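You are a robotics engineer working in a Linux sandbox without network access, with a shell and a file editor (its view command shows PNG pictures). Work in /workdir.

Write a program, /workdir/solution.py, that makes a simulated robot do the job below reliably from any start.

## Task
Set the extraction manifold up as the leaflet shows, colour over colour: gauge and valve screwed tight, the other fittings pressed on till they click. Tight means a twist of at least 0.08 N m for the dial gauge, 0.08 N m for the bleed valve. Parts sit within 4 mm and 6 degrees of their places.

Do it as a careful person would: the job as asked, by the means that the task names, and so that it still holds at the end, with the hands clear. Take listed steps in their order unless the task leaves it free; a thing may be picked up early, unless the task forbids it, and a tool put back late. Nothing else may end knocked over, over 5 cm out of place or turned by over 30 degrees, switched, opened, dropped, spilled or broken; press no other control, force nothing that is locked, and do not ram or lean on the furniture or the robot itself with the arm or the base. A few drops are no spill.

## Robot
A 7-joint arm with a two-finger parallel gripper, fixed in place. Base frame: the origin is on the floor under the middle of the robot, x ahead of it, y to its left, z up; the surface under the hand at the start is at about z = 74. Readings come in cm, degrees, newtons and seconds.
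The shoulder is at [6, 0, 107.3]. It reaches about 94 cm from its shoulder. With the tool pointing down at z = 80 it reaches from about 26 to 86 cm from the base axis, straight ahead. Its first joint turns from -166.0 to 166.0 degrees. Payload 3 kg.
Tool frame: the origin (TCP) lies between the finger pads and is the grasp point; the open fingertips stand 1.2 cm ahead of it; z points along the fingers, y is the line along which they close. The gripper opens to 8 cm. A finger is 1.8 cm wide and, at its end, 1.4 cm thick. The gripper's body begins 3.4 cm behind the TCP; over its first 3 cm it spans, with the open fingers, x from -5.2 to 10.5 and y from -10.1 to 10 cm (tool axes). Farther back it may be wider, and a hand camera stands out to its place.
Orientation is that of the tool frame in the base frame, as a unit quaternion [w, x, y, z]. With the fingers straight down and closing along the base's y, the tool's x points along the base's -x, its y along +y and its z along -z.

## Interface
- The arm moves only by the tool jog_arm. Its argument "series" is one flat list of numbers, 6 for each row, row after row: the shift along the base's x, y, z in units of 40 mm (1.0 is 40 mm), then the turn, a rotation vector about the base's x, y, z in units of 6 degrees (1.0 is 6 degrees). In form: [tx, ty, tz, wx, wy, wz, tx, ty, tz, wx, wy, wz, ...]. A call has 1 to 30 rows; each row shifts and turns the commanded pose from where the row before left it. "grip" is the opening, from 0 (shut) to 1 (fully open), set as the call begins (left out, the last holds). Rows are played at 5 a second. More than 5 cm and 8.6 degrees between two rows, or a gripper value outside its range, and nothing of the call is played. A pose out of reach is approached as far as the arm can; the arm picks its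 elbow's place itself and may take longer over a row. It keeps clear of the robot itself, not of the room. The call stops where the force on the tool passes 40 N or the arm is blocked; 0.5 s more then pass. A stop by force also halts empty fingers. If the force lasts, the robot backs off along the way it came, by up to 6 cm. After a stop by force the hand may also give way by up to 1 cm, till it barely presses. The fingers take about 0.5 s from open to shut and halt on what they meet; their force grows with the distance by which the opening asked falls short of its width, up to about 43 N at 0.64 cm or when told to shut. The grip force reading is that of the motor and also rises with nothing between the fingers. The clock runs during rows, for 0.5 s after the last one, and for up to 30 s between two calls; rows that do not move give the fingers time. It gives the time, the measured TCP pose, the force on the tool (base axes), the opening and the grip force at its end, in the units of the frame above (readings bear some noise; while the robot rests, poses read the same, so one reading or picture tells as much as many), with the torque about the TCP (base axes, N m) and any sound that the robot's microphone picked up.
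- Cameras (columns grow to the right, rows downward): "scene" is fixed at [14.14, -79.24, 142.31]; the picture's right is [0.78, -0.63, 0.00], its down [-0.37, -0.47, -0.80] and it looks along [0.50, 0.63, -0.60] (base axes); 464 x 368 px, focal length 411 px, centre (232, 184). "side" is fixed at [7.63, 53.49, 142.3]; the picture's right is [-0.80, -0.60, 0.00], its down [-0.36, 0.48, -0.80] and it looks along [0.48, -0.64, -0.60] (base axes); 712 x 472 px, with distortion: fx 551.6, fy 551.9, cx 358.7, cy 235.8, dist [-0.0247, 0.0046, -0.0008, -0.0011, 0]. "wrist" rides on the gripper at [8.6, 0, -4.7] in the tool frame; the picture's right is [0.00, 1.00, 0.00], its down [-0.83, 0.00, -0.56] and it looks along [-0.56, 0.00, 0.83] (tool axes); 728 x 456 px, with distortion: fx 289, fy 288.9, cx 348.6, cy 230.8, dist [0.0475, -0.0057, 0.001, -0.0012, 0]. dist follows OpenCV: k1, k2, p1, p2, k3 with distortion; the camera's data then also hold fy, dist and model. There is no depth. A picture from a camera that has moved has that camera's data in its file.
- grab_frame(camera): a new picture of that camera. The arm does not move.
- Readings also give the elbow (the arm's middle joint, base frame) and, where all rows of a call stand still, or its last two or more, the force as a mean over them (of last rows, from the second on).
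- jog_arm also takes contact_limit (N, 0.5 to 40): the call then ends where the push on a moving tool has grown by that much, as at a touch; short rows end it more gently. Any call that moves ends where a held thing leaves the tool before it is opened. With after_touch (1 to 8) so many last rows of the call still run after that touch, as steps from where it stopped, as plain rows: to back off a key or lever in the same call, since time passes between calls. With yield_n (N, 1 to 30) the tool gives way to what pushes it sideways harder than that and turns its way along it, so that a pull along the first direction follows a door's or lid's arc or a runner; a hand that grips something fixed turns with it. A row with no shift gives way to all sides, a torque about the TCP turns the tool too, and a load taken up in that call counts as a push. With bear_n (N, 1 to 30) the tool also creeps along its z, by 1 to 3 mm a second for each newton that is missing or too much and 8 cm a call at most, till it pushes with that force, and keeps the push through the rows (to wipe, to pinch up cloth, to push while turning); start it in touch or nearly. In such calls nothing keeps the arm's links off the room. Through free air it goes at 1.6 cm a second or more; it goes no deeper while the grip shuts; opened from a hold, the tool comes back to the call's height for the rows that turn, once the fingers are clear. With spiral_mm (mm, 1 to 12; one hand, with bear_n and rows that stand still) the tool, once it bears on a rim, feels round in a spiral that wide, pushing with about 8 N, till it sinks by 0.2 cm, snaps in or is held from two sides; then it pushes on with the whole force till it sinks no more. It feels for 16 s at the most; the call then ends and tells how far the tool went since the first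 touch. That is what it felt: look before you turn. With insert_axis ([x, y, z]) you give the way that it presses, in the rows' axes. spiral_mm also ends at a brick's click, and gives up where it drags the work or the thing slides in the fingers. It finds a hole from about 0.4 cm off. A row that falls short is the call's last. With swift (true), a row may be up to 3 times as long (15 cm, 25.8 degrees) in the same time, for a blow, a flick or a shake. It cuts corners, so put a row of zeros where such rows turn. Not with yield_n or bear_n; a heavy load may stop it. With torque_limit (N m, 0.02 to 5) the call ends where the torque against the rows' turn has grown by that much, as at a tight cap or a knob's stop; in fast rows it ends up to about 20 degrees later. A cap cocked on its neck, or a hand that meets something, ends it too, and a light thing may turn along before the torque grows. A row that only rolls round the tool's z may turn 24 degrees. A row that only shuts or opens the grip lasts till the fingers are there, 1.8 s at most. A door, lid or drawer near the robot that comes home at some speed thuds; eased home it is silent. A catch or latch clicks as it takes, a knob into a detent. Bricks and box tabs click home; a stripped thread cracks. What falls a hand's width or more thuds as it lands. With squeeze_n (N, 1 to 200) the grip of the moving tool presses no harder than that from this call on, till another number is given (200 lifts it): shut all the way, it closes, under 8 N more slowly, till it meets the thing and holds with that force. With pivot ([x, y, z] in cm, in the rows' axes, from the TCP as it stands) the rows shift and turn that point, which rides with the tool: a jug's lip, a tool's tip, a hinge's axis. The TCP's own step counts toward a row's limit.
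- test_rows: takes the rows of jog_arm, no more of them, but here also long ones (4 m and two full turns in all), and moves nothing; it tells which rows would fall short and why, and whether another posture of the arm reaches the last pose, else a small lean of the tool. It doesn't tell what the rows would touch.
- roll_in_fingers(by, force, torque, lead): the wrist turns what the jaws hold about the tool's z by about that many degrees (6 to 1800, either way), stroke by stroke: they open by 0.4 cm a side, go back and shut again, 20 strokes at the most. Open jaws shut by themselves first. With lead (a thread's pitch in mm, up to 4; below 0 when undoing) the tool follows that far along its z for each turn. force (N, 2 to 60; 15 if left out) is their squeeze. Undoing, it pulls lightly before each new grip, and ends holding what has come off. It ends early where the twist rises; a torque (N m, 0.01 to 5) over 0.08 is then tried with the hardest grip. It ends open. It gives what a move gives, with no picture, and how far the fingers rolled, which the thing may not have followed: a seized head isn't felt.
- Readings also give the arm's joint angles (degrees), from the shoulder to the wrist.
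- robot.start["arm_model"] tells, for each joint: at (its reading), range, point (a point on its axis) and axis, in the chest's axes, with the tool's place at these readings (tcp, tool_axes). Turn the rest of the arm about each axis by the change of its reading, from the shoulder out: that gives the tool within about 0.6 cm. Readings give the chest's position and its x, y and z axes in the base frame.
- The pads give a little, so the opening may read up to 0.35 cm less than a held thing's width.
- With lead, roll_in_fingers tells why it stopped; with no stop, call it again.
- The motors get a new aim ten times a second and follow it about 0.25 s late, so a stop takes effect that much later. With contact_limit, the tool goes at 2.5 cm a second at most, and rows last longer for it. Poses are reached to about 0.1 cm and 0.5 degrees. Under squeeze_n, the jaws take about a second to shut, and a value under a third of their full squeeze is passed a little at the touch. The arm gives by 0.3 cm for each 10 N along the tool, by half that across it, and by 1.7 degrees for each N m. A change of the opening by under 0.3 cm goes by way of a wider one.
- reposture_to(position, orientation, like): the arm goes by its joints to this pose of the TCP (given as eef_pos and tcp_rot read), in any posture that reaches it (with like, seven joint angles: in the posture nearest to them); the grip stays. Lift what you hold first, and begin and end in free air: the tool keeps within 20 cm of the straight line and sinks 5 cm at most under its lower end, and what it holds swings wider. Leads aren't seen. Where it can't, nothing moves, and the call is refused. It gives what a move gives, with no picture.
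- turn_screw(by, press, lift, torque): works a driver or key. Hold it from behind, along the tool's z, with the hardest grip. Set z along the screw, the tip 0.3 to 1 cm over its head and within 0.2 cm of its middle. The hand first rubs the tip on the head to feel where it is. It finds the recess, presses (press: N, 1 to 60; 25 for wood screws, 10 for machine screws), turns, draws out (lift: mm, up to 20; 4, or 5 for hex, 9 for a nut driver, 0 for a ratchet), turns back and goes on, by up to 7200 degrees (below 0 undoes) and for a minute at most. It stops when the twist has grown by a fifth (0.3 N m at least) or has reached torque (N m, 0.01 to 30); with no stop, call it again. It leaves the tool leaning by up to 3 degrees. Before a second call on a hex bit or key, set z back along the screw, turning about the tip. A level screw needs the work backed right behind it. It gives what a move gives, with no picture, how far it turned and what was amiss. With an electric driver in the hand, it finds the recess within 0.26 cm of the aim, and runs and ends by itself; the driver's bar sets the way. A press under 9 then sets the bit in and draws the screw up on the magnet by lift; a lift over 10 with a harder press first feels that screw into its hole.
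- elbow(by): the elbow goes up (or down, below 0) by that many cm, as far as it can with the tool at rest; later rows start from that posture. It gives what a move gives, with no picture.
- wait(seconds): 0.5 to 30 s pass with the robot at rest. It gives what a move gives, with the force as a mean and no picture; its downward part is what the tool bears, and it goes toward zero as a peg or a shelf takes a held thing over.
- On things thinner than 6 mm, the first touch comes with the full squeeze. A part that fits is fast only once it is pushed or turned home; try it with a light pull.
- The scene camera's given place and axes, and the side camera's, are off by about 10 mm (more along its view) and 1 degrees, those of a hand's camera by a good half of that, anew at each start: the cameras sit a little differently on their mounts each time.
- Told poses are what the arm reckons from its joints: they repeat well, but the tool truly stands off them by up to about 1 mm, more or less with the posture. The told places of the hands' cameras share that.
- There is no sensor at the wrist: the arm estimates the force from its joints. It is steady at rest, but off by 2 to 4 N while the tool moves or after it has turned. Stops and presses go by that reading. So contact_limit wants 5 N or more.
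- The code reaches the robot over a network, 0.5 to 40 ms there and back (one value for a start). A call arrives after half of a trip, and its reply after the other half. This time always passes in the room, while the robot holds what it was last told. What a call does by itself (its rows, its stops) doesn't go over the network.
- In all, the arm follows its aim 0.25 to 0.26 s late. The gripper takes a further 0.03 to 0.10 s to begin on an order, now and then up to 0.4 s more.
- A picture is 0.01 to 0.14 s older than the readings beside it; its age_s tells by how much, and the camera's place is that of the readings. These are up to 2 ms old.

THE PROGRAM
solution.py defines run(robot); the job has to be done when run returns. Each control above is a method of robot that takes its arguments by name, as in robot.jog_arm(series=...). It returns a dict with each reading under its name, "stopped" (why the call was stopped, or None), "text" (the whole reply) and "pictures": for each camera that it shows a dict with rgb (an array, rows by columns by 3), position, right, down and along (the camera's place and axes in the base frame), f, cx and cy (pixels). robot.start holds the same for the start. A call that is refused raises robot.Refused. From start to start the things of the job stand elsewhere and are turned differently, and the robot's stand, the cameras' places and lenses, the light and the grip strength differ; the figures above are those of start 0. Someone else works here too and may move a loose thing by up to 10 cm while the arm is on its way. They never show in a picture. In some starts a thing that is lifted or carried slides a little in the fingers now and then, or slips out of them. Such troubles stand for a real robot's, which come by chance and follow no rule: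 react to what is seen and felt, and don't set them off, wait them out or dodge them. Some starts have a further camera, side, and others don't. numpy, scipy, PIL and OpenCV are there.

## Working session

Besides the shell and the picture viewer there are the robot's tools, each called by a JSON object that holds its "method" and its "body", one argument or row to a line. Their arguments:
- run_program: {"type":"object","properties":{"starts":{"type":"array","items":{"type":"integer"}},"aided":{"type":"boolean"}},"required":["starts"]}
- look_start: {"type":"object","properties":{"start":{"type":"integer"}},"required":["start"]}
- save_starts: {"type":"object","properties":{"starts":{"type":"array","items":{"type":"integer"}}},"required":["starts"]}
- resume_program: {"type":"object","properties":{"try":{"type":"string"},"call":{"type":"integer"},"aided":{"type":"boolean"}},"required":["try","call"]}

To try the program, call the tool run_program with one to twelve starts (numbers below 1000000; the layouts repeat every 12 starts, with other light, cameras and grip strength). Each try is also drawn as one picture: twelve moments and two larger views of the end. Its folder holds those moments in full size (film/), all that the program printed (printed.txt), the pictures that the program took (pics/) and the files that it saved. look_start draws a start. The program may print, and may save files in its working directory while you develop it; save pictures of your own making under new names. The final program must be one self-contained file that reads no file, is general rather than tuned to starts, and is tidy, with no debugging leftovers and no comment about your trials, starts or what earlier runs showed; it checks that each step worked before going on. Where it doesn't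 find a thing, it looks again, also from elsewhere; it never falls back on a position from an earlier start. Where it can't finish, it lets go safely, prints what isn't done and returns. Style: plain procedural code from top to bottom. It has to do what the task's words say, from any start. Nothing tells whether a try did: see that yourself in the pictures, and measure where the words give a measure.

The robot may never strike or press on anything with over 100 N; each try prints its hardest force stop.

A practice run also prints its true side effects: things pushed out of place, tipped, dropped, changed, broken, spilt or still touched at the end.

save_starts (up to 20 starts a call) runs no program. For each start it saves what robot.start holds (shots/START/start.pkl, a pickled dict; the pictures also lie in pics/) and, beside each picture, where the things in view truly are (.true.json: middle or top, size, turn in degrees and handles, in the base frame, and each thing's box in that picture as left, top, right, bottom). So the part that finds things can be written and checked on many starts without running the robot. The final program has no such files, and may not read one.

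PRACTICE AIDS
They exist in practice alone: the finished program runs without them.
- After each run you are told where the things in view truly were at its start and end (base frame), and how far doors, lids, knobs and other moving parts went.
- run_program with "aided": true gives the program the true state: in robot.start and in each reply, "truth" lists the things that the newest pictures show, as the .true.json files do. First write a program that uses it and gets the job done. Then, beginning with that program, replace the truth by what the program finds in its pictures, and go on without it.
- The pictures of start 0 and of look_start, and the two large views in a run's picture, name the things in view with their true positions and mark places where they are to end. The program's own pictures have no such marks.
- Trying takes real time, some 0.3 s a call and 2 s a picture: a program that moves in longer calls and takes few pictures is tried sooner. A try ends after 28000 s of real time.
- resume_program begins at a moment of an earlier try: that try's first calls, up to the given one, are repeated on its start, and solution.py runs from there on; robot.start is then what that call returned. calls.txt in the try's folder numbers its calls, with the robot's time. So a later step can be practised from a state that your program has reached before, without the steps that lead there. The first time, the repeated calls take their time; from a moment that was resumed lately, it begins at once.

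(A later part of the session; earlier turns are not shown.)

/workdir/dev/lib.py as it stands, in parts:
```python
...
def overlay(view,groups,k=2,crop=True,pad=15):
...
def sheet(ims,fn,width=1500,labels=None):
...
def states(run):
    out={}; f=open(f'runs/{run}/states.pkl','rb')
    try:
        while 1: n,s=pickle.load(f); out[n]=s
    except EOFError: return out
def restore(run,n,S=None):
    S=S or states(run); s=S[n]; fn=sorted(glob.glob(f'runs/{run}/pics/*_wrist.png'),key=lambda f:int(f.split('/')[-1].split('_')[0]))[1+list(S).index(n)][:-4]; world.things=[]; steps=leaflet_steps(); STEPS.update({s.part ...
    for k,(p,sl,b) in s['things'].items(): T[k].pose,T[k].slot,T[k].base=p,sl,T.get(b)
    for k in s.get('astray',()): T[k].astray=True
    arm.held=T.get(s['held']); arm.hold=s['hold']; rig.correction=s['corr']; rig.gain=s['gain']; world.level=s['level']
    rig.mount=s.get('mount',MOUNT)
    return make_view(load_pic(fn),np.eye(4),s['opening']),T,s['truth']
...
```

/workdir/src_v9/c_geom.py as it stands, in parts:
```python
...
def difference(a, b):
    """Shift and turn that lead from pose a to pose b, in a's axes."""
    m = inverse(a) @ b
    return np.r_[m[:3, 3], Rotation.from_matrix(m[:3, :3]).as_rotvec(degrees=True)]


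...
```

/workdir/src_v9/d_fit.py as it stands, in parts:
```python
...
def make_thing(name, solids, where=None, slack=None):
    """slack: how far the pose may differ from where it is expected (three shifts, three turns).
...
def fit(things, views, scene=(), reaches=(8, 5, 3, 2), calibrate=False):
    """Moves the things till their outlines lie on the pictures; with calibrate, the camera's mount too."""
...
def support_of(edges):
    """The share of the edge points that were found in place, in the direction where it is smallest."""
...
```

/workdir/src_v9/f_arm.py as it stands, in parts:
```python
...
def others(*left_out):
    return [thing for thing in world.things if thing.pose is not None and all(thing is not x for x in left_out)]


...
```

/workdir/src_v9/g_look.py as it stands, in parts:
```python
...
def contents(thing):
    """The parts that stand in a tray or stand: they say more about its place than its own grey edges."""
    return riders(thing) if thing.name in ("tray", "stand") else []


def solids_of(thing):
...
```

```bash
cd /workdir && cat src/d_fit.py src/e_search.py; cat dev/lib.py; cat dev/mk.sh; cat dev/log.py; cat dev/sub.py; cat runs/069_start7011/pics/178_wrist.json
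```

```text
# ---------------------------------------------------------------- fitting outlines to pictures

def make_thing(name, solids, where=None, slack=None):
    """slack: how far the pose may differ from where it is expected (three shifts, three turns).
    base: the thing that it rests on or in, if it is not loose. near: the spot above which it left the fingers.
    astray: whether a part is neither where it was laid out nor fast in its place."""
    solids = np.array(solids, float)
    return Record(name=name, solids=solids, pose=where, slack=slack, base=None, near=None, astray=False,
                  lean=np.eye(4), big=solids[:, 5].max() > 5)


def slack_about(m, slack):
    """Slack that is given in another frame, as rows of motions of a thing whose pose in that frame is m."""
    motions = np.diag(np.array(slack, float))
    shifts = motions[:, :3] + np.cross(np.radians(motions[:, 3:]), m[:3, 3])
    return np.c_[shifts @ m[:3, :3], motions[:, 3:] @ m[:3, :3]]


def corners_of(thing):
    """The eight corners of the box round each solid, in the base frame."""
    return apply(thing.pose, [[(x + i * hx, y + j * hy, z) for i, j in CORNERS for z in (z0, z1)]
                              for _, x, y, z0, z1, hx, hy, _, _ in thing.solids])


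def fingers_in(view):
    half = view.opening / 2
    solids = []
    for side in (-1, 1):
        solids += [box(0, side * (half + 0.7), -1.2, 1.35, 2.1, 1.6, "vague", 0),
                   box(0, side * (half + 1.3), -2.4, -0.4, 2.3, 2.3, "vague", 0),
                   box(0, side * (half + 1.7), -4.5, -2.4, 2.5, 2.6, "vague", 0)]
    return make_thing("fingers", solids, tool_of(view))


def cast(things, eye, rays):
    """For each ray the distance, the paint and the upward facing of the first solid that it meets."""
    best = np.full(len(rays), np.inf)
    paint, top = np.zeros(len(rays), int), np.ones(len(rays), bool)
    for thing in things:
        s = thing.solids[thing.solids[:, 7] != PAINTS.index("glass")]
        o = apply(inverse(thing.pose), eye)
        d = rays @ thing.pose[:3, :3] + 1e-12
        dx, dy, dz = d[:, :1], d[:, 1:2], d[:, 2:]
        ox, oy = o[0] - s[:, 1], o[1] - s[:, 2]
        z0, z1 = (s[:, 3] - o[2]) / dz, (s[:, 4] - o[2]) / dz
        x0, x1, y0, y1 = (-s[:, 5] - ox) / dx, (s[:, 5] - ox) / dx, (-s[:, 6] - oy) / dy, (s[:, 6] - oy) / dy
        a, b = dx * dx + dy * dy, dx * ox + dy * oy
        square = b * b - a * (ox * ox + oy * oy - s[:, 5] ** 2)
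        root = np.sqrt(np.maximum(square, 0))
        is_rod = s[:, 0] == 1
        enter = np.where(is_rod, (-b - root) / a, np.maximum(np.minimum(x0, x1), np.minimum(y0, y1)))
        leave = np.where(is_rod, (-b + root) / a, np.minimum(np.maximum(x0, x1), np.maximum(y0, y1)))
        near = np.maximum(enter, np.minimum(z0, z1))
        near[(near >= np.minimum(leave, np.maximum(z0, z1))) | (near < 0)] = np.inf
        first = near.argmin(1)
        rows = np.arange(len(rays))
        closer = near[rows, first] < best
        best[closer] = near[rows, first][closer]
        paint[closer] = s[first, 7][closer]
        top[closer] = (near[rows, first] > enter[rows, first])[closer]
    return best, paint, top


def outline(solids, eye, spacing):
    """Points and directions along the edges of the solids, with each point's solid."""
    points, directions, owners = [], [], []

    def line(a, b, owner):
        n = int(np.clip(np.linalg.norm(b - a) / spacing, 0, 30))
        points.append(a + np.outer((np.arange(n) + 0.5) / max(n, 1), b - a))
        directions.append(np.tile((b - a) / np.linalg.norm(b - a), (n, 1)))
        owners.append(np.full(n, owner))

    for i, (is_rod, x, y, z0, z1, hx, hy, _, fit) in enumerate(solids):
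        if not fit:
            continue
        levels = (z0, z1) if z1 - z0 > 0.05 else (z1,)
        if is_rod:
            n = int(np.clip(2 * np.pi * hx / spacing, 12, 48))
            c, s = np.cos(np.arange(n) * 2 * np.pi / n), np.sin(np.arange(n) * 2 * np.pi / n)
            for z in levels:
                points.append(np.c_[x + hx * c, y + hx * s, np.full(n, z)])
                directions.append(np.c_[-s, c, np.zeros(n)])
                owners.append(np.full(n, i))
            away = np.hypot(eye[0] - x, eye[1] - y)
            angles = np.arctan2(eye[1] - y, eye[0] - x) + np.array([-1, 1]) * np.arccos(min(1, hx / (away + 1e-9)))
            uprights = np.c_[x + hx * np.cos(angles), y + hx * np.sin(angles)]
        else:
            uprights = np.array(CORNERS) * (hx, hy) + (x, y)
            for z in levels:
                for k in range(4):
                    line(np.r_[uprights[k - 1], z], np.r_[uprights[k], z], i)
        for corner in uprights:
            line(np.r_[corner, z0], np.r_[corner, z1], i)
    return np.vstack(points), np.vstack(directions), np.concatenate(owners)


def visible_edges(view, thing, scene):
    """The points of the thing's outline that the view shows, and the change of colour across each
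    (zero for steel against grey, which may be the lighter or the darker)."""
    camera = camera_of(view)
    to_camera = inverse(camera) @ thing.pose
    eye = inverse(to_camera)[:3, 3]
    points, directions, owners = outline(thing.solids, eye, 4 * np.linalg.norm(eye) / view.focal[0])
    seen = apply(to_camera, points)
    pixels = project(view, seen)
    size = np.array(view.image.shape[1::-1])
    keep = (seen[:, 2] > 3) & (pixels > 6).all(1) & (pixels < size - 7).all(1)
    points, directions, owners, seen = points[keep], directions[keep], owners[keep], seen[keep]
    distance = np.linalg.norm(seen, axis=1)
    rays = seen / distance[:, None]
    along = directions @ to_camera[:3, :3].T
    across = np.cross(rays, along)
    across /= np.linalg.norm(across, axis=1, keepdims=True) + 1e-9
    probes = np.vstack([rays + across * k / view.focal[0] for k in (-2.2, -0.3, 0.3, 2.2)])
    others = [other for other in scene if other is not thing and other.pose is not None]
    depth, paint, top = (a.reshape(4, -1) for a in cast(
        [thing, fingers_in(view)] + others, camera[:3, 3], probes @ camera[:3, :3].T))
    colour = RGB[paint] * np.where(top, 1.0, 0.8)[..., None]
    change = colour[2] - colour[1]
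    shiny = (paint[1:3] == PAINTS.index("steel")).any(0) & (np.linalg.norm(change, axis=1) < 60)
    keep = (abs(np.minimum(depth[1], depth[2]) - distance) < 0.4) & (shiny | (np.linalg.norm(change, axis=1) > 12))
    change[shiny] = 0
    keep &= (paint[0] == paint[1]) & (paint[2] == paint[3]) & (paint != PAINTS.index("vague")).all(0)
    keep &= (paint[1] != paint[2]) | (paint[1] == PAINTS.index("tray"))
    pixels = project(view, seen)
    tangent = project(view, seen + 0.01 * along) - pixels
    normal = np.c_[-tangent[:, 1], tangent[:, 0]] / (np.linalg.norm(tangent, axis=1, keepdims=True) + 1e-12)
    normal *= np.sign(((project(view, seen + 0.01 * across) - pixels) * normal).sum(1, keepdims=True))
    return Record(view=view, thing=thing, points=points[keep], normal=normal[keep], change=change[keep],
                  owners=owners[keep], found=pixels[keep])


def search_edges(edges, reach):
    """Looks across each edge point, up to reach pixels either way, for its change of colour."""
    view, normal = edges.view, edges.normal
    pixels = edges.found
    steps = np.arange(-reach - 1.5, reach + 1.6, 0.5)
    line = pixels[:, None] + steps[None, :, None] * normal[:, None]
    tangent = np.c_[normal[:, 1], -normal[:, 0]][:, None]
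    profile = sum(sample(view.image, line + k * tangent) for k in (-1, 0, 1)) / 3
    slope = profile[:, 4:] - profile[:, :-4]
    contrast = np.linalg.norm(edges.change, axis=1)
    steepness = np.linalg.norm(slope, axis=2) + 1e-6
    match = np.maximum((slope * edges.change[:, None]).sum(2) / (contrast[:, None] + 1e-6), 0) ** 2 / steepness
    match, contrast = np.where(contrast[:, None] > 0, match, steepness), np.where(contrast > 0, contrast, 20)
    offsets = steps[2:-2]
    peak = (match[:, 1:-1] >= match[:, :-2]) & (match[:, 1:-1] > match[:, 2:])
    merit = np.minimum(match[:, 1:-1], contrast[:, None]) * peak * np.exp(-0.5 * (offsets[1:-1] / reach) ** 2)
    k, rows = merit.argmax(1) + 1, np.arange(len(pixels))
    before, at, after = match[rows, k - 1], match[rows, k], match[rows, k + 1]
    shift = offsets[k] + 0.25 * np.clip((before - after) / (before - 2 * at + after - 1e-9), -1, 1)
    edges.found = pixels + shift[:, None] * normal
    edges.trust = (merit.max(1) > 0) * (at > 3 + 0.1 * contrast) * np.clip(at / 25, 0.2, 1)


def edge_errors(edges):
    """Pixels by which each edge point is off, and their change with the thing's and the camera's pose."""
    view = edges.view
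    to_camera = inverse(camera_of(view)) @ edges.thing.pose
    seen = apply(to_camera, edges.points)
    error = ((project(view, seen) - edges.found) * edges.normal).sum(1)
    push = np.c_[edges.normal, -(edges.normal * seen[:, :2]).sum(1) / seen[:, 2]] * view.focal[0] / seen[:, 2:]
    own = push @ to_camera[:3, :3]
    return (error, np.c_[own, np.radians(np.cross(edges.points, own))],
            -np.c_[push, np.radians(np.cross(seen, push))])


def fit(things, views, scene=(), reaches=(8, 5, 3, 2), calibrate=False):
    """Moves the things till their outlines lie on the pictures; with calibrate, the camera's mount too."""
    scene = list(things) + [other for other in scene if all(other is not thing for thing in things)]
    expected = [thing.pose for thing in things]
    slack = [thing.slack for thing in things]
    if calibrate:
        slack += [(2, 2, 2, 2, 2, 2)] + [(0.03, 0.03, 0.03, 0.05, 0.05, 0.05)] * len(views)
    motions = block_diag(*[np.diag(s) if np.ndim(s) == 1 else s for s in slack])
    prior = np.linalg.inv(motions.T @ motions)
    for reach in reaches:
        groups = [(i, j, visible_edges(view, thing, scene))
                  for i, thing in enumerate(things) for j, view in enumerate(views)]
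        groups = [group for group in groups if len(group[2].points) > 3]
        for _, _, edges in groups:
            search_edges(edges, reach)
        for _ in range(4):
            state = [difference(a, thing.pose) for a, thing in zip(expected, things)]
            if calibrate:
                state += [difference(np.eye(4), m) for m in [rig.correction] + [view.offset for view in views]]
            normal, pull = prior.copy(), -prior @ np.ravel(state)
            for i, j, edges in groups:
                error, by_thing, by_camera = edge_errors(edges)
                blocks = [i, len(things), len(things) + 1 + j] if calibrate else [i]
                columns = np.ravel([range(6 * b, 6 * b + 6) for b in blocks])
                slopes = np.hstack([by_thing, by_camera, by_camera][:len(blocks)])
                weight = edges.trust / (1 + (error / (0.3 * reach)) ** 2) ** 2
                normal[np.ix_(columns, columns)] += slopes.T @ (slopes * weight[:, None])
                pull[columns] -= slopes.T @ (weight * error)
            steps = [step_pose(six) for six in np.linalg.solve(normal, pull).reshape(-1, 6)]
            for thing, step in zip(things, steps):
                thing.pose = thing.pose @ step
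            if calibrate:
                rig.correction = rig.correction @ steps[len(things)]
                for view, step in zip(views, steps[len(things) + 1:]):
                    view.offset = view.offset @ step
    return [edges for _, _, edges in groups]


def support_of(edges):
    """The share of the edge points that were found in place, in the direction where it is smallest."""
    error, slopes, _ = edge_errors(edges)
    telling = slopes[:, :3] ** 2
    good = (abs(error) < 1.2) & (edges.trust > 0)
    spare = 0.05 * telling.sum() + 3 * telling.max()
    return min((telling[good].sum(0) + spare * good.mean()) / (telling.sum(0) + spare)) * min(1, good.sum() / 15)


# ---------------------------------------------------------------- searching a picture for a thing

CELL = 0.4


def ramp(values, low, high):
    return np.clip((values - low) / (high - low), 0, 1)


def likeness(view, paint):
    """For each pixel of the view, how much it looks like the paint (0 to 1)."""
    if paint == "colour":
        return np.max([likeness(view, colour) for colour in COLOURS], 0)
    if paint == "steel":
        slopes = [cv2.Sobel(view.image.mean(2), cv2.CV_32F, *order) / 8 for order in ((1, 0), (0, 1))]
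        return ramp(cv2.GaussianBlur(np.minimum(np.hypot(*slopes), 6), (0, 0), 2.5), 0.8, 3)
    tone = np.log((view.image + 10) / (RGB[0] + 10)).astype(np.float32)
    light = tone.mean(2)
    hue = tone - light[..., None]
    strength = np.linalg.norm(hue, axis=2)
    if paint == "white":
        return ramp(light, 0.1, 0.45) * ramp(strength, 0.35, 0.2)
    if paint in ("black", "shade"):
        return ramp(light, 0.1, -0.6) * ramp(strength, 0.35, 0.2)
    wanted = np.log((np.array(PAINT[paint]) + 10) / (RGB[0] + 10))
    wanted = (wanted - wanted.mean()).astype(np.float32)
    wanted /= np.linalg.norm(wanted)
    return ramp(strength, 0.1, 0.45) * ramp(hue @ wanted / (strength + 1e-6), 0.75, 0.92)


def spread(points, count):
    """So many of the points, as far from one another as may be."""
    chosen, distance = [], np.full(len(points), np.inf)
    for _ in range(count):
        chosen.append(points[distance.argmax()])
        distance = np.minimum(distance, np.linalg.norm(points - chosen[-1], axis=1))
    return np.array(chosen)


def marks_of(things):
    """For each telling paint of the things: points that have it, and points close by that have not."""
    eye = np.array([0.0, -25.0, 45.0])
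    across, up = np.meshgrid(np.arange(-0.55, 0.55, 0.004), np.arange(0.3, 1.15, 0.004))
    rays = np.stack([across, up, -np.ones_like(up)], -1).reshape(-1, 3)
    rays /= np.linalg.norm(rays, axis=1, keepdims=True)
    depth, paints, _ = cast(things, eye, rays)
    marks, telling = [], sorted(set(PAINTS[k] for k in paints) - {"table", "tray", "grey", "steel", "vague"})
    for paint in telling:
        has = paints == PAINTS.index(paint)
        within = distance_transform_edt(has.reshape(up.shape)).ravel()
        gap, nearest = distance_transform_edt(~has.reshape(up.shape), return_indices=True)
        points = eye + rays * depth.reshape(up.shape)[tuple(nearest)].reshape(-1, 1)
        groups = points[(within >= min(2, within.max())) & (within < 5)], points[abs(gap.ravel() - 3.5) < 1]
        marks.append([paint] + [spread(group, max(16, 80 // len(telling))) for group in groups])
    return marks


def uncovered(view, things, paints=set(PAINTS) - {"glass"}):
    """1 for the pixels that no solid of the things with one of these paints covers, else 0."""
    mask = np.ones(view.image.shape[:2], np.float32)
    for thing in things:
        for solid, corners in zip(thing.solids, corners_of(thing)):
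            if PAINTS[int(solid[7])] in paints:
                cv2.fillConvexPoly(mask, cv2.convexHull(np.round(pixels_of(view, corners)).astype(np.int32)), 0)
    return mask


def search(view, marks, level, area, yaws, mask, most=3):
    """The flat poses at this level that suit the marks best, each with its score (1 at the most)."""
    rim = int(max(np.hypot(*outer[:, :2].T).max() for _, _, outer in marks) / CELL) + 4
    xs, ys = (np.arange(low - rim * CELL, high + rim * CELL, CELL) for low, high in zip(*area))
    ground = np.stack(np.meshgrid(xs, ys, [0.0], indexing="ij"), -1)[:, :, 0]
    layers, pixels, terms = {}, {}, []
    for paint, inner, outer in marks:
        looks = likeness(view, paint) * mask
        for points, sign in ((inner, 1), (outer, -1)):
            for point in points:
                z = round(2 * point[2]) / 2
                if z not in pixels:
                    pixels[z] = pixels_of(view, ground + (0, 0, level + z))
                if (paint, z) not in layers:
                    layers[paint, z] = cv2.GaussianBlur(sample(looks, pixels[z]), (0, 0), 0.6)
                terms.append((point, layers[paint, z], np.float32(sign / len(points) / len(marks))))
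    nx, ny = len(xs) - 2 * rim, len(ys) - 2 * rim
    best, best_yaw = np.full((nx, ny), -1.0), np.zeros((nx, ny))
    for yaw in yaws:
        shifts = np.round(apply(flat_pose(0, 0, 0, yaw), [term[0] for term in terms]) / CELL).astype(int) + rim
        score = sum(weight * layer[i:i + nx, j:j + ny] for (i, j, _), (_, layer, weight) in zip(shifts, terms))
        best_yaw[score > best] = yaw
        best = np.maximum(best, score)
    found = []
    for _ in range(most):
        i, j = np.unravel_index(best.argmax(), best.shape)
        found.append((best[i, j], flat_pose(xs[rim + i], ys[rim + j], level, best_yaw[i, j])))
        best[max(i - 4, 0):i + 5, max(j - 4, 0):j + 5] = -1
    return found


import glob, pickle, json, sys
_src=''.join(open(f).read() for f in sorted(glob.glob('/workdir/src/*.py')))
exec(compile(_src,'solution','exec'),globals())
np.set_printoptions(precision=3,suppress=True,linewidth=220)
def overlay(view,groups,k=2,crop=True,pad=15):
    im=np.clip(view.image[...,::-1]*1.15,0,255).astype(np.uint8)
    im=cv2.resize(im,None,fx=k,fy=k,interpolation=cv2.INTER_CUBIC); allp=[]
    for e in groups:
        if e.view is not view: continue
        px=project(view,apply(inverse(camera_of(view))@e.thing.pose,e.points)); err=edge_errors(e)[0]; allp.append(px)
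        for p,r,t in zip(px,err,e.trust):
            c=(255,0,255) if t==0 else (0,255,0) if abs(r)<0.6 else (0,255,255) if abs(r)<1.2 else (0,0,255)
            cv2.circle(im,tuple(np.round(((p+.5)*k-.5)*16).astype(int)),16,c,-1,cv2.LINE_AA,4)
    if crop and allp:
        a=np.vstack(allp); x0,y0=np.maximum((a.min(0)-pad)*k,0).astype(int); x1,y1=((a.max(0)+pad)*k).astype(int); im=im[y0:y1,x0:x1]
    return np.ascontiguousarray(im[::-1,::-1])
def sheet(ims,fn,width=1500,labels=None):
    rows=[[]]; w=0
    for i,im in enumerate(ims):
        im=np.ascontiguousarray(im[:,:width])
        if labels: cv2.putText(im,str(labels[i]),(4,16),0,0.5,(0,255,255),1)
        if w+im.shape[1]>width: rows.append([]); w=0
        rows[-1].append(im); w+=im.shape[1]
    out=[]
    for r in rows:
        h=max(i.shape[0] for i in r); c=np.zeros((h,width,3),np.uint8); x=0
        for i in r: c[:i.shape[0],x:x+i.shape[1]]=i; x+=i.shape[1]
        out.append(c)
    cv2.imwrite(fn,np.vstack(out))
def refine_dims(groups,name_filter=None):
    """least-squares change of each solid's dims, for each model"""
    acc={}
    for e in groups:
        err,by,_=edge_errors(e); g=by[:,:3]; key=e.thing.name.split(':')[0]
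        for i in np.unique(e.owners):
            m=e.owners==i; s=e.thing.solids[i]; P=e.points[m]; G=g[m]
            a=(P[:,0]-s[1])/s[5]; b=(P[:,1]-s[2])/s[6]; t=(P[:,2]-s[3])/(s[4]-s[3])
            if s[0]==1: J=np.c_[G[:,0],G[:,1],G[:,2]*(1-t),G[:,2]*t,(G[:,0]*a+G[:,1]*b)/2,0*a]
            else: J=np.c_[G[:,0],G[:,1],G[:,2]*(1-t),G[:,2]*t,G[:,0]*a/2,G[:,1]*b/2]
            acc.setdefault((key,i),[s,[],[],[]]); A=acc[(key,i)]; A[1].append(J); A[2].append(err[m]); A[3].append(e.trust[m])
    for (key,i),(s,J,r,t) in acc.items():
        if name_filter and key not in name_filter: continue
        J=np.vstack(J); r=np.concatenate(r); t=np.concatenate(t); x=np.zeros(6)
        for it in range(10):
            w=t/(1+((r+J@x)/0.7)**2)**2; x=-np.linalg.solve(J.T@(J*w[:,None])+np.eye(6)*10,J.T@(w*r))
        cur=np.r_[s[1:5],2*s[5],2*s[6]]
        print(f'{key:10s}{i:3d} {PAINTS[int(s[7])]:7s} n={len(r):4d} ok={(t>0).mean():.2f}',(cur+x).round(2),' d',x.round(2),' rms',np.sqrt((w*(r+J@x)**2).sum()/(w.sum()+1e-9)).round(2))
def load_pic(fn):
    d=json.load(open(fn+'.json')); d['rgb']=cv2.imread(fn+'.png')[...,::-1]; return d
STEPS={}
def states(run):
    out={}; f=open(f'runs/{run}/states.pkl','rb')
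    try:
        while 1: n,s=pickle.load(f); out[n]=s
    except EOFError: return out
def restore(run,n,S=None):
    S=S or states(run); s=S[n]; fn=sorted(glob.glob(f'runs/{run}/pics/*_wrist.png'),key=lambda f:int(f.split('/')[-1].split('_')[0]))[1+list(S).index(n)][:-4]; world.things=[]; steps=leaflet_steps(); STEPS.update({s.part.name:s for s in steps}); T={t.name:t for t in world.things}
    for k,(p,sl,b) in s['things'].items(): T[k].pose,T[k].slot,T[k].base=p,sl,T.get(b)
    for k in s.get('astray',()): T[k].astray=True
    arm.held=T.get(s['held']); arm.hold=s['hold']; rig.correction=s['corr']; rig.gain=s['gain']; world.level=s['level']
    rig.mount=s.get('mount',MOUNT)
    return make_view(load_pic(fn),np.eye(4),s['opening']),T,s['truth']
def show_fit(thing,view,slack=None,k=3,where=None,**kw):
    trial=make_thing(thing.name,solids_of(thing),thing.pose if where is None else where,thing.slack if slack is None else slack)
    g=fit([trial],[view],others(thing,*contents(thing)),**kw)
    print(thing.name,round(support_of(g[0]),2) if g else None,difference(thing.pose,trial.pose))
    return overlay(view,g,k)
#!/bin/bash
cd /workdir; cat src/*.py "$@" > solution.py


# ---- development logging
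import time as _time, re as _re
np.set_printoptions(precision=2,suppress=True,linewidth=220)
_JOINTS=open('joints.txt','w'); _LOG=open('log.txt','w'); _S=Record(n=0,t=0,truth={},last={},w=8,held=None)
def L(*a): print(f'[{_S.n}|{_S.t:.0f}]',*a,file=_LOG,flush=True)
_NAMES={'manifold tank':'tank','collection rack':'rack','tank gasket':'gasket','manifold lid':'lid','dial gauge':'gauge','bleed valve':'valve','hose nipple':'nipple','port stopper':'stopper'}
class _Proxy:
    Refused=Exception
    def __init__(s,r): s.r=r; s.start=r.start; s.Refused=r.Refused
    def __getattr__(s,k):
        f=getattr(s.r,k)
        def g(**kw):
            r=f(**kw); _S.n+=1; _S.t=r.get('time',_S.t)
            tx=r.get('text','')
            if 'eef_pos' in r:
                j=r.get('joint angles',r.get('joint_angles')); _S.j=j
                print(_S.n,k,*r['eef_pos'],round(heading(pose(r['eef_pos'],Rotation.from_quat(np.roll(r['tcp_rot'],-1)).as_matrix()))),'|',*j,'|',*r['elbow'],'SHORT' if 'out of reach' in tx else '',file=_JOINTS,flush=True)
                if 'out of reach' in tx: L(' * short',_re.findall(r'out of reach[^\n]*',tx)[0][50:170],j)
            heard=_re.findall(r'heard[^\n]*',tx)
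            if r.get('stopped') or heard or k=='roll_in_fingers' or 'spiral_mm' in kw: L('  ',k,r.get('stopped'),heard,'F',r.get('contact_force'),'w',r.get('grip_width'),_re.findall(r'fingers rolled[^\n]*',tx))
            if arm.held and abs(r.get('grip_width',arm.width)-_S.w)>0.06 and _S.held is arm.held: L(' * width',_S.w,'->',r.get('grip_width'))
            _S.w=r.get('grip_width',_S.w); _S.held=arm.held
            if 'truth' in r and k=='grab_frame':
                _S.truth={}
                for t in r['truth']:
                    n=_NAMES.get(t['name'],t['name'].replace(' banded','')); _S.truth.setdefault(n,[]).append(t)
                    if n!='stopper':
                        o=_S.last.get(n)
                        if o and not (arm.held and arm.held.name==n) and np.linalg.norm(np.subtract(o['centre'],t['centre']))>0.6: L('   TRUTH',n,o['centre'],o['yaw'],'->',t['centre'],t['yaw'],t['tilt'])
                        _S.last[n]=t
            return r
        return g
def _err(thing,where):
    ts=_S.truth.get(thing.name if 'stopper' not in thing.name else 'stopper')
    if not ts: return ''
    t=min(ts,key=lambda t:np.linalg.norm(np.subtract(t['centre'],where[:3,3])))
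    c=apply(where,(0,-0.6 if 'stopcock' in thing.name else 0,t['size'][2]/2))
    return f"err {(c-t['centre'])@where[:3,:3]} yaw {wrap(yaw_of(where)-t['yaw']):.1f} tilt {tilt_of(where):.1f}/{t['tilt']}"
_fitted=fitted
def fitted(thing,view,where,*a,**k):
    p,s=_fitted(thing,view,where,*a,**k)
    if sys._getframe(2).f_code.co_name not in ('found_lying','nearest_first') and sys._getframe(1).f_code.co_name!='found_lying' and not(thing.name in ('tray','stand') and s>0.6 and np.linalg.norm(difference(where,p)[:3])<0.3): L(f'   {sys._getframe(2).f_code.co_name[:10]} fit {thing.name} {s:.2f} d',difference(where,p),_err(thing,p))
    return p,s
import sys
def _true(name):
    ts=_S.truth.get(name if 'stopper' not in name else 'stopper',[])
    return [(t['centre'],t['yaw'],t['tilt']) for t in ts]
def _ax(m): return f"tilt {tilt_of(m):.0f} bear {np.degrees(np.arctan2(m[1,2],m[0,2])):.0f}"
_untwist=untwist
def untwist():
    j=arm.joints; _untwist()
    if j is not arm.joints: L(' * untwist',j[:3],'->',arm.joints[:3])
def _wrap(name):
    f=globals()[name]
    def g(*a,**k):
        what=getattr(getattr(a[0],'part',a[0]),'name','') if a else ''
        if name in ('mount','search_bench','calibrated'): L(name,what)
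        if name in ('find_stray','lay_down','set_in'): L(' *',name,what)
        if name=='slide_tank': L(' * slide_tank',a[1],'slid',world.slid)
        if name=='check_hold': h0=arm.hold
        t0=_time.process_time()
        try: r=f(*a,**k)
        except Trouble as e:
            if not hasattr(e,'told'): L(' !',name,what,e); e.told=1
            raise
        if name=='pick':
            gr=a[1]; L(' *' if slanted(gr.pose) or not gr.firm else '  ','picked w',arm.width,'' if gr.firm else 'loose','heading',round(heading(arm.aim)),'slant',round(slant(gr.pose)),'lean',round(180-tilt_of(arm.aim)),'room',round(room_at(arm.source[1]@gr.pose,gr.width+a[0].play[0],a[0].part),2),np.round(best_spin(a[0],gr.pose,gr.width),2))
        if name=='sink': L('  sink',round(r,2),'lateral',difference(a[1],arm.held.pose)[:2])
        if name in('hook_in','hook_over'): L('  hooked',difference(a[1],a[0].part.pose))
        if name=='calibrated': L('  ',r,difference(np.eye(4),rig.correction),world.level,difference(MOUNT,rig.mount))
        if name=='inspected' and not r: L(' * inspected',a[1].round(0),r)
        if name=='likeliest': L(' * likeliest',apply(r[0],(0,0,a[0].solids[:,4].max()/2)).round(1),_ax(r[0]),'sup',round(r[1],2),'true',min(_true(what),key=lambda t:np.linalg.norm(t[0]-a[2][0]),default=''),'cpu',round(_time.process_time()-t0,1))
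        if name=='check_hold' and arm.held and not close(h0,arm.hold,0.1,1.5): L(' * hold' if not a[0].big or not close(h0,arm.hold,0.4,4) else '   hold',difference(h0,arm.hold).round(1),_err(arm.held,arm.held.pose))
        if name=='found_lying': L(' * found_lying',r,*([apply(a[0].pose,(0,0,a[0].solids[:,4].max()/2)).round(1),_ax(a[0].pose)] if r else []),_true(what),'cpu',round(_time.process_time()-t0,1))
        if name=='righting_spot': L(' * righting_spot',r[:3,3],'heading',round(heading(r)),'lean',round(slant(r)),'room',round(room_at(r,arm.width+a[0].play[1],a[0].part),2),'cpu',round(_time.process_time()-t0,1))
        if name=='in_place': L('   in_place' if r else ' * not in_place',_err(a[0].part,a[1]))
        return r
    globals()[name]=g
for _n in ('mount','attempt','hover_over','pick','bring','sink','search_bench','calibrated','in_place','hook_in','hook_over','find_stray','lay_down','set_in','inspected','likeliest','check_hold','found_lying','righting_spot','slide_tank'): _wrap(_n)
_run=run
def run(robot):
    t0=_time.process_time(); _run(_Proxy(robot)); L('end cpu',_time.process_time()-t0)
import pickle as _pk
_STATES=open('states.pkl','wb')
_look=look
def look():
    v=_look()
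    _pk.dump((_S.n,dict(things={t.name:(t.pose,t.slot,t.base.name if t.base else None) for t in world.things},astray=[t.name for t in world.things if t.astray],held=arm.held.name if arm.held else None,hold=arm.hold,corr=rig.correction,mount=rig.mount,gain=rig.gain,opening=arm.opening,level=world.level,truth=_S.truth)),_STATES); _STATES.flush()
    return v
def sub(p,a,b):
    p='/workdir/'+p; s=open(p).read(); assert s.count(a)==1,(p,a,s.count(a)); open(p,'w').write(s.replace(a,b))
def between(p,a,b,new):
    p='/workdir/'+p; s=open(p).read(); i=s.index(a); j=s.index(b,i) if b else len(s); open(p,'w').write(s[:i]+new+s[j:])
{"position": [53.8, -21.02, 92.96], "right": [-0.9977, 0.0677, 0.0046], "down": [0.0585, 0.8244, 0.563], "along": [0.0344, 0.562, -0.8265], "f": 289.0, "cx": 348.6, "cy": 230.8, "fy": 288.9, "dist": [0.0475, -0.0057, 0.001, -0.0012, 0], "model": "radial", "age_s": 0.041}
```

```bash
cd /workdir && ls runs/*/states.pkl | awk -F/ '{print $2}' | cut -d_ -f1 | sort | uniq -c | tr '\n' ' '; cat dev/inject.py | head -60; cat > dev/arr.py <<'E'
exec(open('/workdir/dev/lib.py').read())
import os
def arrivals(run):
    S=states(run); ks=list(S); out=[]
    for i,n in enumerate(ks):
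        s=S[n]
        if s['held'] in ('rack','gasket','lid'):
            p=s['things'][s['held']][0]; t=s['things']['tank'][0]
            if t is not None and np.linalg.norm(p[:2,3]-t[:2,3])<0.8: out.append((n,s['held'],round(p[2,3]-t[2,3],1)))
    return S,out
E
python3 - <<'E'
exec(open('/workdir/dev/arr.py').read())
runs=sorted(r.split('/')[1] for r in glob.glob('runs/*/states.pkl'))
for r in runs[-30:]:
    try: print(r,arrivals(r)[1])
    except Exception as e: print(r,e)
E
```

```text
      2 014       2 015       2 016       1 017       1 018       6 019       4 020       1 021      12 022       1 023       1 024       6 025      12 026       8 027      12 028       1 029       1 030       1 031       2 033      12 034       2 036       1 047       1 048      12 049       1 050       2 053       2 054       1 055       1 056       8 057      12 059       8 062       1 063       1 064       1 065       1 066       6 067 

# ---- development: deliberate drops in the middle of a move, and going on after a failed step
import random as _random
_DROP=Record(rng=None,at=None,count={},plan=lambda name,k,rng: rng.uniform(0.7,6) if k==0 and rng.random()<(0.4 if 'tube' in name else 0.25) else None)
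_pick=pick
def pick(step,grasp):
    name=step.part.name
    if _DROP.rng is None: _DROP.rng=_random.Random(int(world.things[0].pose[0,3]*100000))
    k=_DROP.count.get(name,0); _DROP.count[name]=k+1
    _DROP.delay=_DROP.plan(name,k,_DROP.rng); _DROP.at=None
    return _pick(step,grasp)
class _Dropper:
    def __init__(s,r): s.r=r; s.start=r.start; s.Refused=r.Refused
    def __getattr__(s,k): return getattr(s.r,k)
    def jog_arm(s,series,**kw):
        if arm.held and getattr(_DROP,'delay',None) is not None and 'snap' not in arm.told:
            if _DROP.at is None: _DROP.at=_S.t+_DROP.delay
            n=len(series)//6; k=int(max(0,(_DROP.at-_S.t)*5))
            if k<n:
                L(' * DROP',arm.held.name,round(_DROP.delay,1)); _DROP.delay=None
                if k: s.r.jog_arm(series=series[:6*k],**kw)
                s.r.jog_arm(series=(series[6*k:]+[0.0]*18)[:18],grip=min(1,(arm.opening+1.0)/8))
                r=dict(s.r.jog_arm(series=REST[0]*4,grip=0,squeeze_n=200)); r['stopped']='the held thing left the tool'
                return r
        return s.r.jog_arm(series=series,**kw)
def run(robot):
    t0=_time.process_time(); _run(_Dropper(_Proxy(robot))); L('end cpu',_time.process_time()-t0)
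_attempt=attempt
def attempt(step):
    try: return _attempt(step)
    except Trouble as e:
        step.fails=getattr(step,'fails',0)+(3 if 'nowhere' in str(e) else 1)
        if step.fails>6: step.stuck=True
        raise
_mount=mount
_SKIPPED=[]
def mount(step):
    if 'cartridge' in step.part.name and step.part.name.split()[0]+' stopcock' in _SKIPPED: return
    try: _mount(step)
    except Trouble as e:
        if step.big: raise
        print('SKIP',step.part.name); L(' * SKIP',step.part.name); _SKIPPED.append(step.part.name)
        withdraw(step,arm.aim)
        if arm.held: arm.held=None; set_fingers(8)
        step.part.base=step.part.pose=None; world.things=[t for t in world.things if t is not step.part]
059_start19 [(37, 'rack', np.float64(12.6)), (40, 'rack', np.float64(10.7)), (144, 'gasket', np.float64(12.6)), (168, 'lid', np.float64(13.0))]
059_start3000 [(37, 'rack', np.float64(12.6)), (40, 'rack', np.float64(10.7)), (140, 'gasket', np.float64(12.6)), (164, 'lid', np.float64(13.1))]
059_start3001 [(37, 'rack', np.float64(12.6)), (40, 'rack', np.float64(10.6)), (141, 'gasket', np.float64(12.6)), (165, 'lid', np.float64(13.0))]
059_start3002 [(37, 'rack', np.float64(12.6)), (40, 'rack', np.float64(10.6)), (140, 'gasket', np.float64(12.6)), (164, 'lid', np.float64(13.1))]
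059_start3003 [(37, 'rack', np.float64(12.6)), (40, 'rack', np.float64(10.7)), (143, 'gasket', np.float64(12.6)), (167, 'lid', np.float64(13.1))]
059_start3004 [(37, 'rack', np.float64(12.7)), (40, 'rack', np.float64(10.7)), (141, 'gasket', np.float64(12.6)), (165, 'lid', np.float64(13.1))]
059_start3005 [(37, 'rack', np.float64(12.6)), (40, 'rack', np.float64(10.7)), (140, 'gasket', np.float64(12.6)), (164, 'lid', np.float64(13.1))]
059_start3006 [(35, 'rack', np.float64(12.6)), (38, 'rack', np.float64(10.7)), (138, 'gasket', np.float64(12.6)), (162, 'lid', np.float64(13.0))]
059_start3008 [(37, 'rack', np.float64(12.6)), (40, 'rack', np.float64(10.8)), (141, 'gasket', np.float64(12.6)), (165, 'lid', np.float64(13.1))]
059_start3009 [(37, 'rack', np.float64(12.6)), (40, 'rack', np.float64(10.7)), (141, 'gasket', np.float64(12.6)), (165, 'lid', np.float64(13.2))]
059_start3010 [(35, 'rack', np.float64(12.6)), (38, 'rack', np.float64(10.7)), (139, 'gasket', np.float64(12.6)), (163, 'lid', np.float64(13.1))]
059_start3011 [(39, 'rack', np.float64(12.6)), (42, 'rack', np.float64(10.7)), (142, 'gasket', np.float64(12.6)), (166, 'lid', np.float64(13.1))]
062_start5004 [(37, 'rack', np.float64(12.6)), (40, 'rack', np.float64(10.7)), (60, 'gasket', np.float64(12.6)), (84, 'lid', np.float64(13.0))]
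062_start5005 [(52, 'rack', np.float64(12.6)), (55, 'rack', np.float64(10.7)), (77, 'gasket', np.float64(12.7)), (101, 'lid', np.float64(13.1))]
062_start5006 [(37, 'rack', np.float64(12.6)), (40, 'rack', np.float64(10.7)), (60, 'gasket', np.float64(12.5)), (84, 'lid', np.float64(13.1))]
062_start5007 [(37, 'rack', np.float64(12.6)), (40, 'rack', np.float64(10.7)), (60, 'gasket', np.float64(12.6)), (86, 'lid', np.float64(13.0))]
062_start5008 [(37, 'rack', np.float64(12.6)), (40, 'rack', np.float64(10.7)), (60, 'gasket', np.float64(12.6)), (84, 'lid', np.float64(13.1))]
062_start5009 [(37, 'rack', np.float64(12.6)), (40, 'rack', np.float64(10.7)), (66, 'gasket', np.float64(12.6)), (92, 'lid', np.float64(13.1))]
062_start5010 [(35, 'rack', np.float64(12.7)), (38, 'rack', np.float64(10.7)), (58, 'gasket', np.float64(12.6)), (84, 'lid', np.float64(13.1))]
062_start5013 [(37, 'rack', np.float64(12.6)), (40, 'rack', np.float64(10.6)), (60, 'gasket', np.float64(12.6)), (84, 'lid', np.float64(13.1))]
063_start5009 []
064_start5009 []
065_start5009 []
066_start5010 []
067_start5014 [(35, 'rack', np.float64(12.6)), (38, 'rack', np.float64(10.7)), (58, 'gasket', np.float64(12.6)), (82, 'lid', np.float64(13.0))]
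067_start5015 [(37, 'rack', np.float64(12.6)), (40, 'rack', np.float64(10.7)), (60, 'gasket', np.float64(12.6)), (84, 'lid', np.float64(13.1))]
067_start5016 [(37, 'rack', np.float64(12.7)), (40, 'rack', np.float64(10.7)), (60, 'gasket', np.float64(12.6)), (84, 'lid', np.float64(13.1))]
067_start5017 [(41, 'rack', np.float64(12.6)), (44, 'rack', np.float64(10.7)), (64, 'gasket', np.float64(12.5)), (88, 'lid', np.float64(13.1))]
067_start5018 [(37, 'rack', np.float64(12.6)), (40, 'rack', np.float64(10.7)), (60, 'gasket', np.float64(12.6)), (84, 'lid', np.float64(13.1))]
067_start5019 [(37, 'rack', np.float64(12.6)), (40, 'rack', np.float64(10.7)), (60, 'gasket', np.float64(12.6)), (86, 'lid', np.float64(12.9))]
```

```bash
cd /workdir && cat > dev/arr2.py <<'E'
exec(open('/workdir/dev/arr.py').read())
ims=[];lab=[]
for run in ['059_start3000','059_start3003','059_start3008']:
    S,A=arrivals(run)
    for n,held,h in A:
        if h<12: continue
        v,T,tr=restore(run,n,S)
        gs=[]
        for name in (['tank'] if held=='rack' else ['rack','tank'] if held=='gasket' else ['rack','tank','gasket']):
            th=T[name]
            trial=make_thing(th.name,solids_of(th),th.pose,th.slack)
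            g=fit([trial],[v],others(th,*contents(th)),(10,6,4,3,2))
            print(run,held,name,len(g[0].points) if g else 0,round(support_of(g[0]),2) if g else None,difference(th.pose,trial.pose).round(2))
            gs+=g
        ims.append(cv2.resize(overlay(v,gs,1,False),(540,338))); lab.append(run+held)
sheet(ims,'o3.png',1620,lab)
E
python3 dev/arr2.py
```

```text
059_start3000 rack tank 0 None [0. 0. 0. 0. 0. 0.]
059_start3000 gasket rack 56 0.77 [ 0.02  0.08 -0.03 -0.01  0.03 -0.09]
059_start3000 gasket tank 0 None [0. 0. 0. 0. 0. 0.]
059_start3000 lid rack 0 None [0. 0. 0. 0. 0. 0.]
059_start3000 lid tank 0 None [0. 0. 0. 0. 0. 0.]
059_start3000 lid gasket 0 None [0. 0. 0. 0. 0. 0.]
059_start3003 rack tank 0 None [0. 0. 0. 0. 0. 0.]
059_start3003 gasket rack 41 0.89 [-0.05  0.03 -0.02 -0.01 -0.01  0.05]
059_start3003 gasket tank 0 None [0. 0. 0. 0. 0. 0.]
059_start3003 lid rack 0 None [0. 0. 0. 0. 0. 0.]
059_start3003 lid tank 0 None [0. 0. 0. 0. 0. 0.]
059_start3003 lid gasket 0 None [0. 0. 0. 0. 0. 0.]
059_start3008 rack tank 0 None [0. 0. 0. 0. 0. 0.]
059_start3008 gasket rack 34 1.0 [-0.06  0.03 -0.05 -0.02  0.   -0.05]
059_start3008 gasket tank 0 None [0. 0. 0. 0. 0. 0.]
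059_start3008 lid rack 0 None [0. 0. 0. 0. 0. 0.]
059_start3008 lid tank 0 None [0. 0. 0. 0. 0. 0.]
059_start3008 lid gasket 0 None [0. 0. 0. 0. 0. 0.]
```

View /workdir/o3.png

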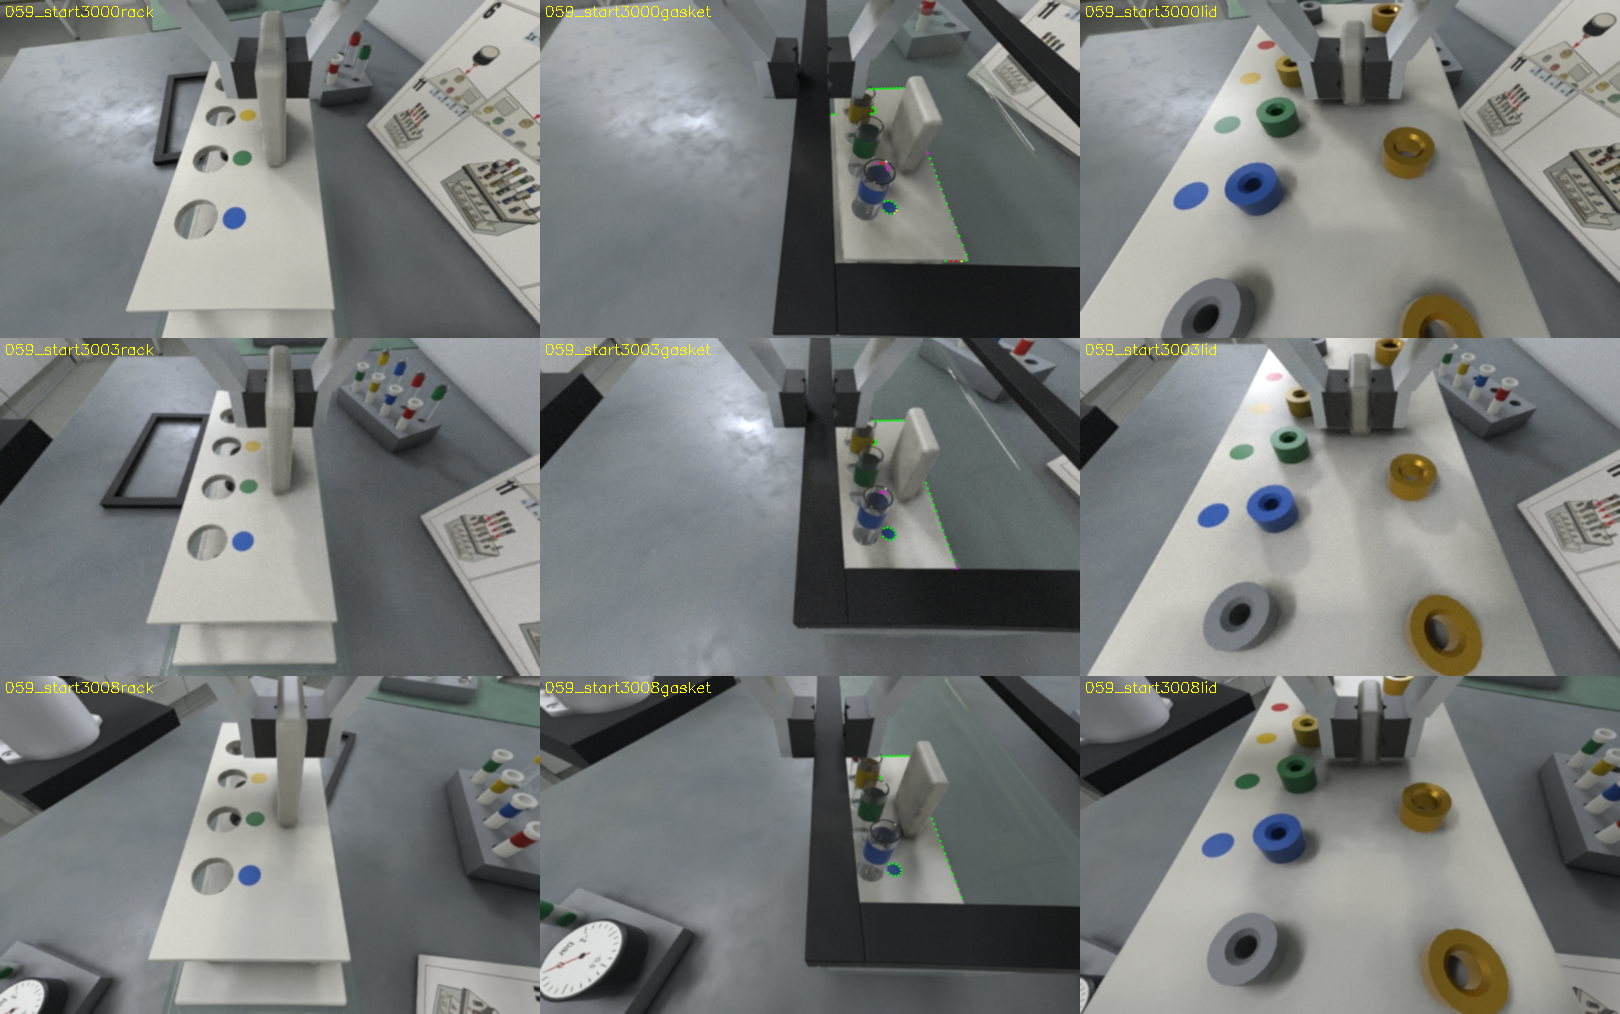

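```bash
cd /workdir && for f in runs/*/log.txt; do awk -v f=$f '/ mount /{m=$0} /TRUTH tank/{print f, "|", m, "|", $0}' $f; done | cut -c1-200; ls runs/*/log.txt | wc -l; grep -l "TRUTH" runs/*/log.txt | wc -l
```

```text
runs/063_start5009/log.txt |  | [242|575]    TRUTH tank [58.2, -11.5, 79.7] -109.0 -> [58.7, -10.1, 79.7] -109.0 0
runs/063_start5009/log.txt |  | [245|579]    TRUTH tank [58.7, -10.1, 79.7] -109.0 -> [60.3, -5.5, 79.7] -109.0 0
runs/063_start5009/log.txt |  | [258|592]    TRUTH tank [60.3, -5.5, 79.7] -109.0 -> [59.8, -6.9, 79.7] -109.0 0
runs/063_start5009/log.txt |  | [261|597]    TRUTH tank [59.8, -6.9, 79.7] -109.0 -> [58.3, -11.3, 79.8] -109.0 0
runs/064_start5009/log.txt | [233|564] mount left stopper | [252|610]    TRUTH tank [58.2, -11.5, 79.7] -109.0 -> [60.8, -4.3, 79.7] -109.0 0
runs/065_start5009/log.txt | [233|564] mount left stopper | [252|612]    TRUTH tank [58.2, -11.5, 79.7] -109.0 -> [60.5, -5.1, 79.7] -109.0 0
runs/065_start5009/log.txt | [233|564] mount left stopper | [264|647]    TRUTH tank [60.5, -5.1, 79.7] -109.0 -> [63.1, 2.1, 79.7] -109.0 0
runs/065_start5009/log.txt | [233|564] mount left stopper | [323|792]    TRUTH tank [63.1, 2.1, 79.7] -109.0 -> [58.7, -11.0, 79.7] -109.0 0
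runs/067_start5014/log.txt | [117|286] mount valve | [149|354]    TRUTH tank [61.6, -9.6, 79.7] -100.0 -> [62.7, -2.5, 79.7] -99.0 0
runs/067_start5014/log.txt | [117|286] mount valve | [270|688]    TRUTH tank [62.8, -2.5, 79.7] -99.0 -> [61.8, -9.3, 79.7] -100.0 0
runs/067_start5015/log.txt | [227|561] mount right stopper | [260|619]    TRUTH tank [62.4, -9.2, 79.7] -111.0 -> [65.2, -2.4, 79.7] -112.0 0
runs/067_start5015/log.txt | [227|561] mount right stopper | [293|671]    TRUTH tank [65.2, -2.4, 79.7] -112.0 -> [62.9, -8.4, 79.7] -112.0 0
runs/067_start5016/log.txt | [181|467] mount right stopper | [214|541]    TRUTH tank [61.6, -10.0, 79.7] -110.0 -> [64.2, -3.1, 79.7] -110.0 0
runs/067_start5016/log.txt | [181|467] mount right stopper | [332|830]    TRUTH tank [64.2, -3.1, 79.7] -110.0 -> [62.1, -9.1, 79.7] -111.0 0
runs/067_start5017/log.txt | [123|291] mount valve | [157|357]    TRUTH tank [54.4, -11.4, 79.7] -95.0 -> [55.1, -4.4, 79.7] -95.0 0
runs/067_start5017/log.txt | [123|291] mount valve | [169|379]    TRUTH tank [55.1, -4.4, 79.7] -95.0 -> [56.0, 2.7, 79.7] -95.0 0
runs/067_start5017/log.txt | [293|748]  ! mount valve the valve could not be put in its place | [307|790]    TRUTH tank [56.0, 2.7, 79.7] -95.0 -> [54.8, -10.6, 79.7] -95.0 0
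runs/067_start5017/log.txt | [435|985] mount blue stopcock | [476|1097]    TRUTH tank [54.8, -10.6, 79.7] -95.0 -> [55.6, -3.9, 79.7] -95.0 0
runs/067_start5017/log.txt | [833|2344]  ! mount blue stopcock the blue stopcock could not be put in its place | [847|2368]    TRUTH tank [55.6, -3.9, 79.7] -95.0 -> [55.1, -10.7, 79.7] -95.0 0
runs/067_start5018/log.txt | [233|562] mount right stopper | [268|643]    TRUTH tank [59.5, -10.9, 79.7] -74.0 -> [57.7, -4.2, 79.7] -74.0 0
runs/067_start5018/log.txt | [233|562] mount right stopper | [304|717]    TRUTH tank [57.7, -4.2, 79.7] -74.0 -> [58.9, -8.5, 79.7] -75.0 0
runs/067_start5018/log.txt | [304|717] mount red stopcock | [337|770]    TRUTH tank [58.9, -8.5, 79.7] -75.0 -> [59.8, -10.6, 79.7] -75.0 0
151
98
```

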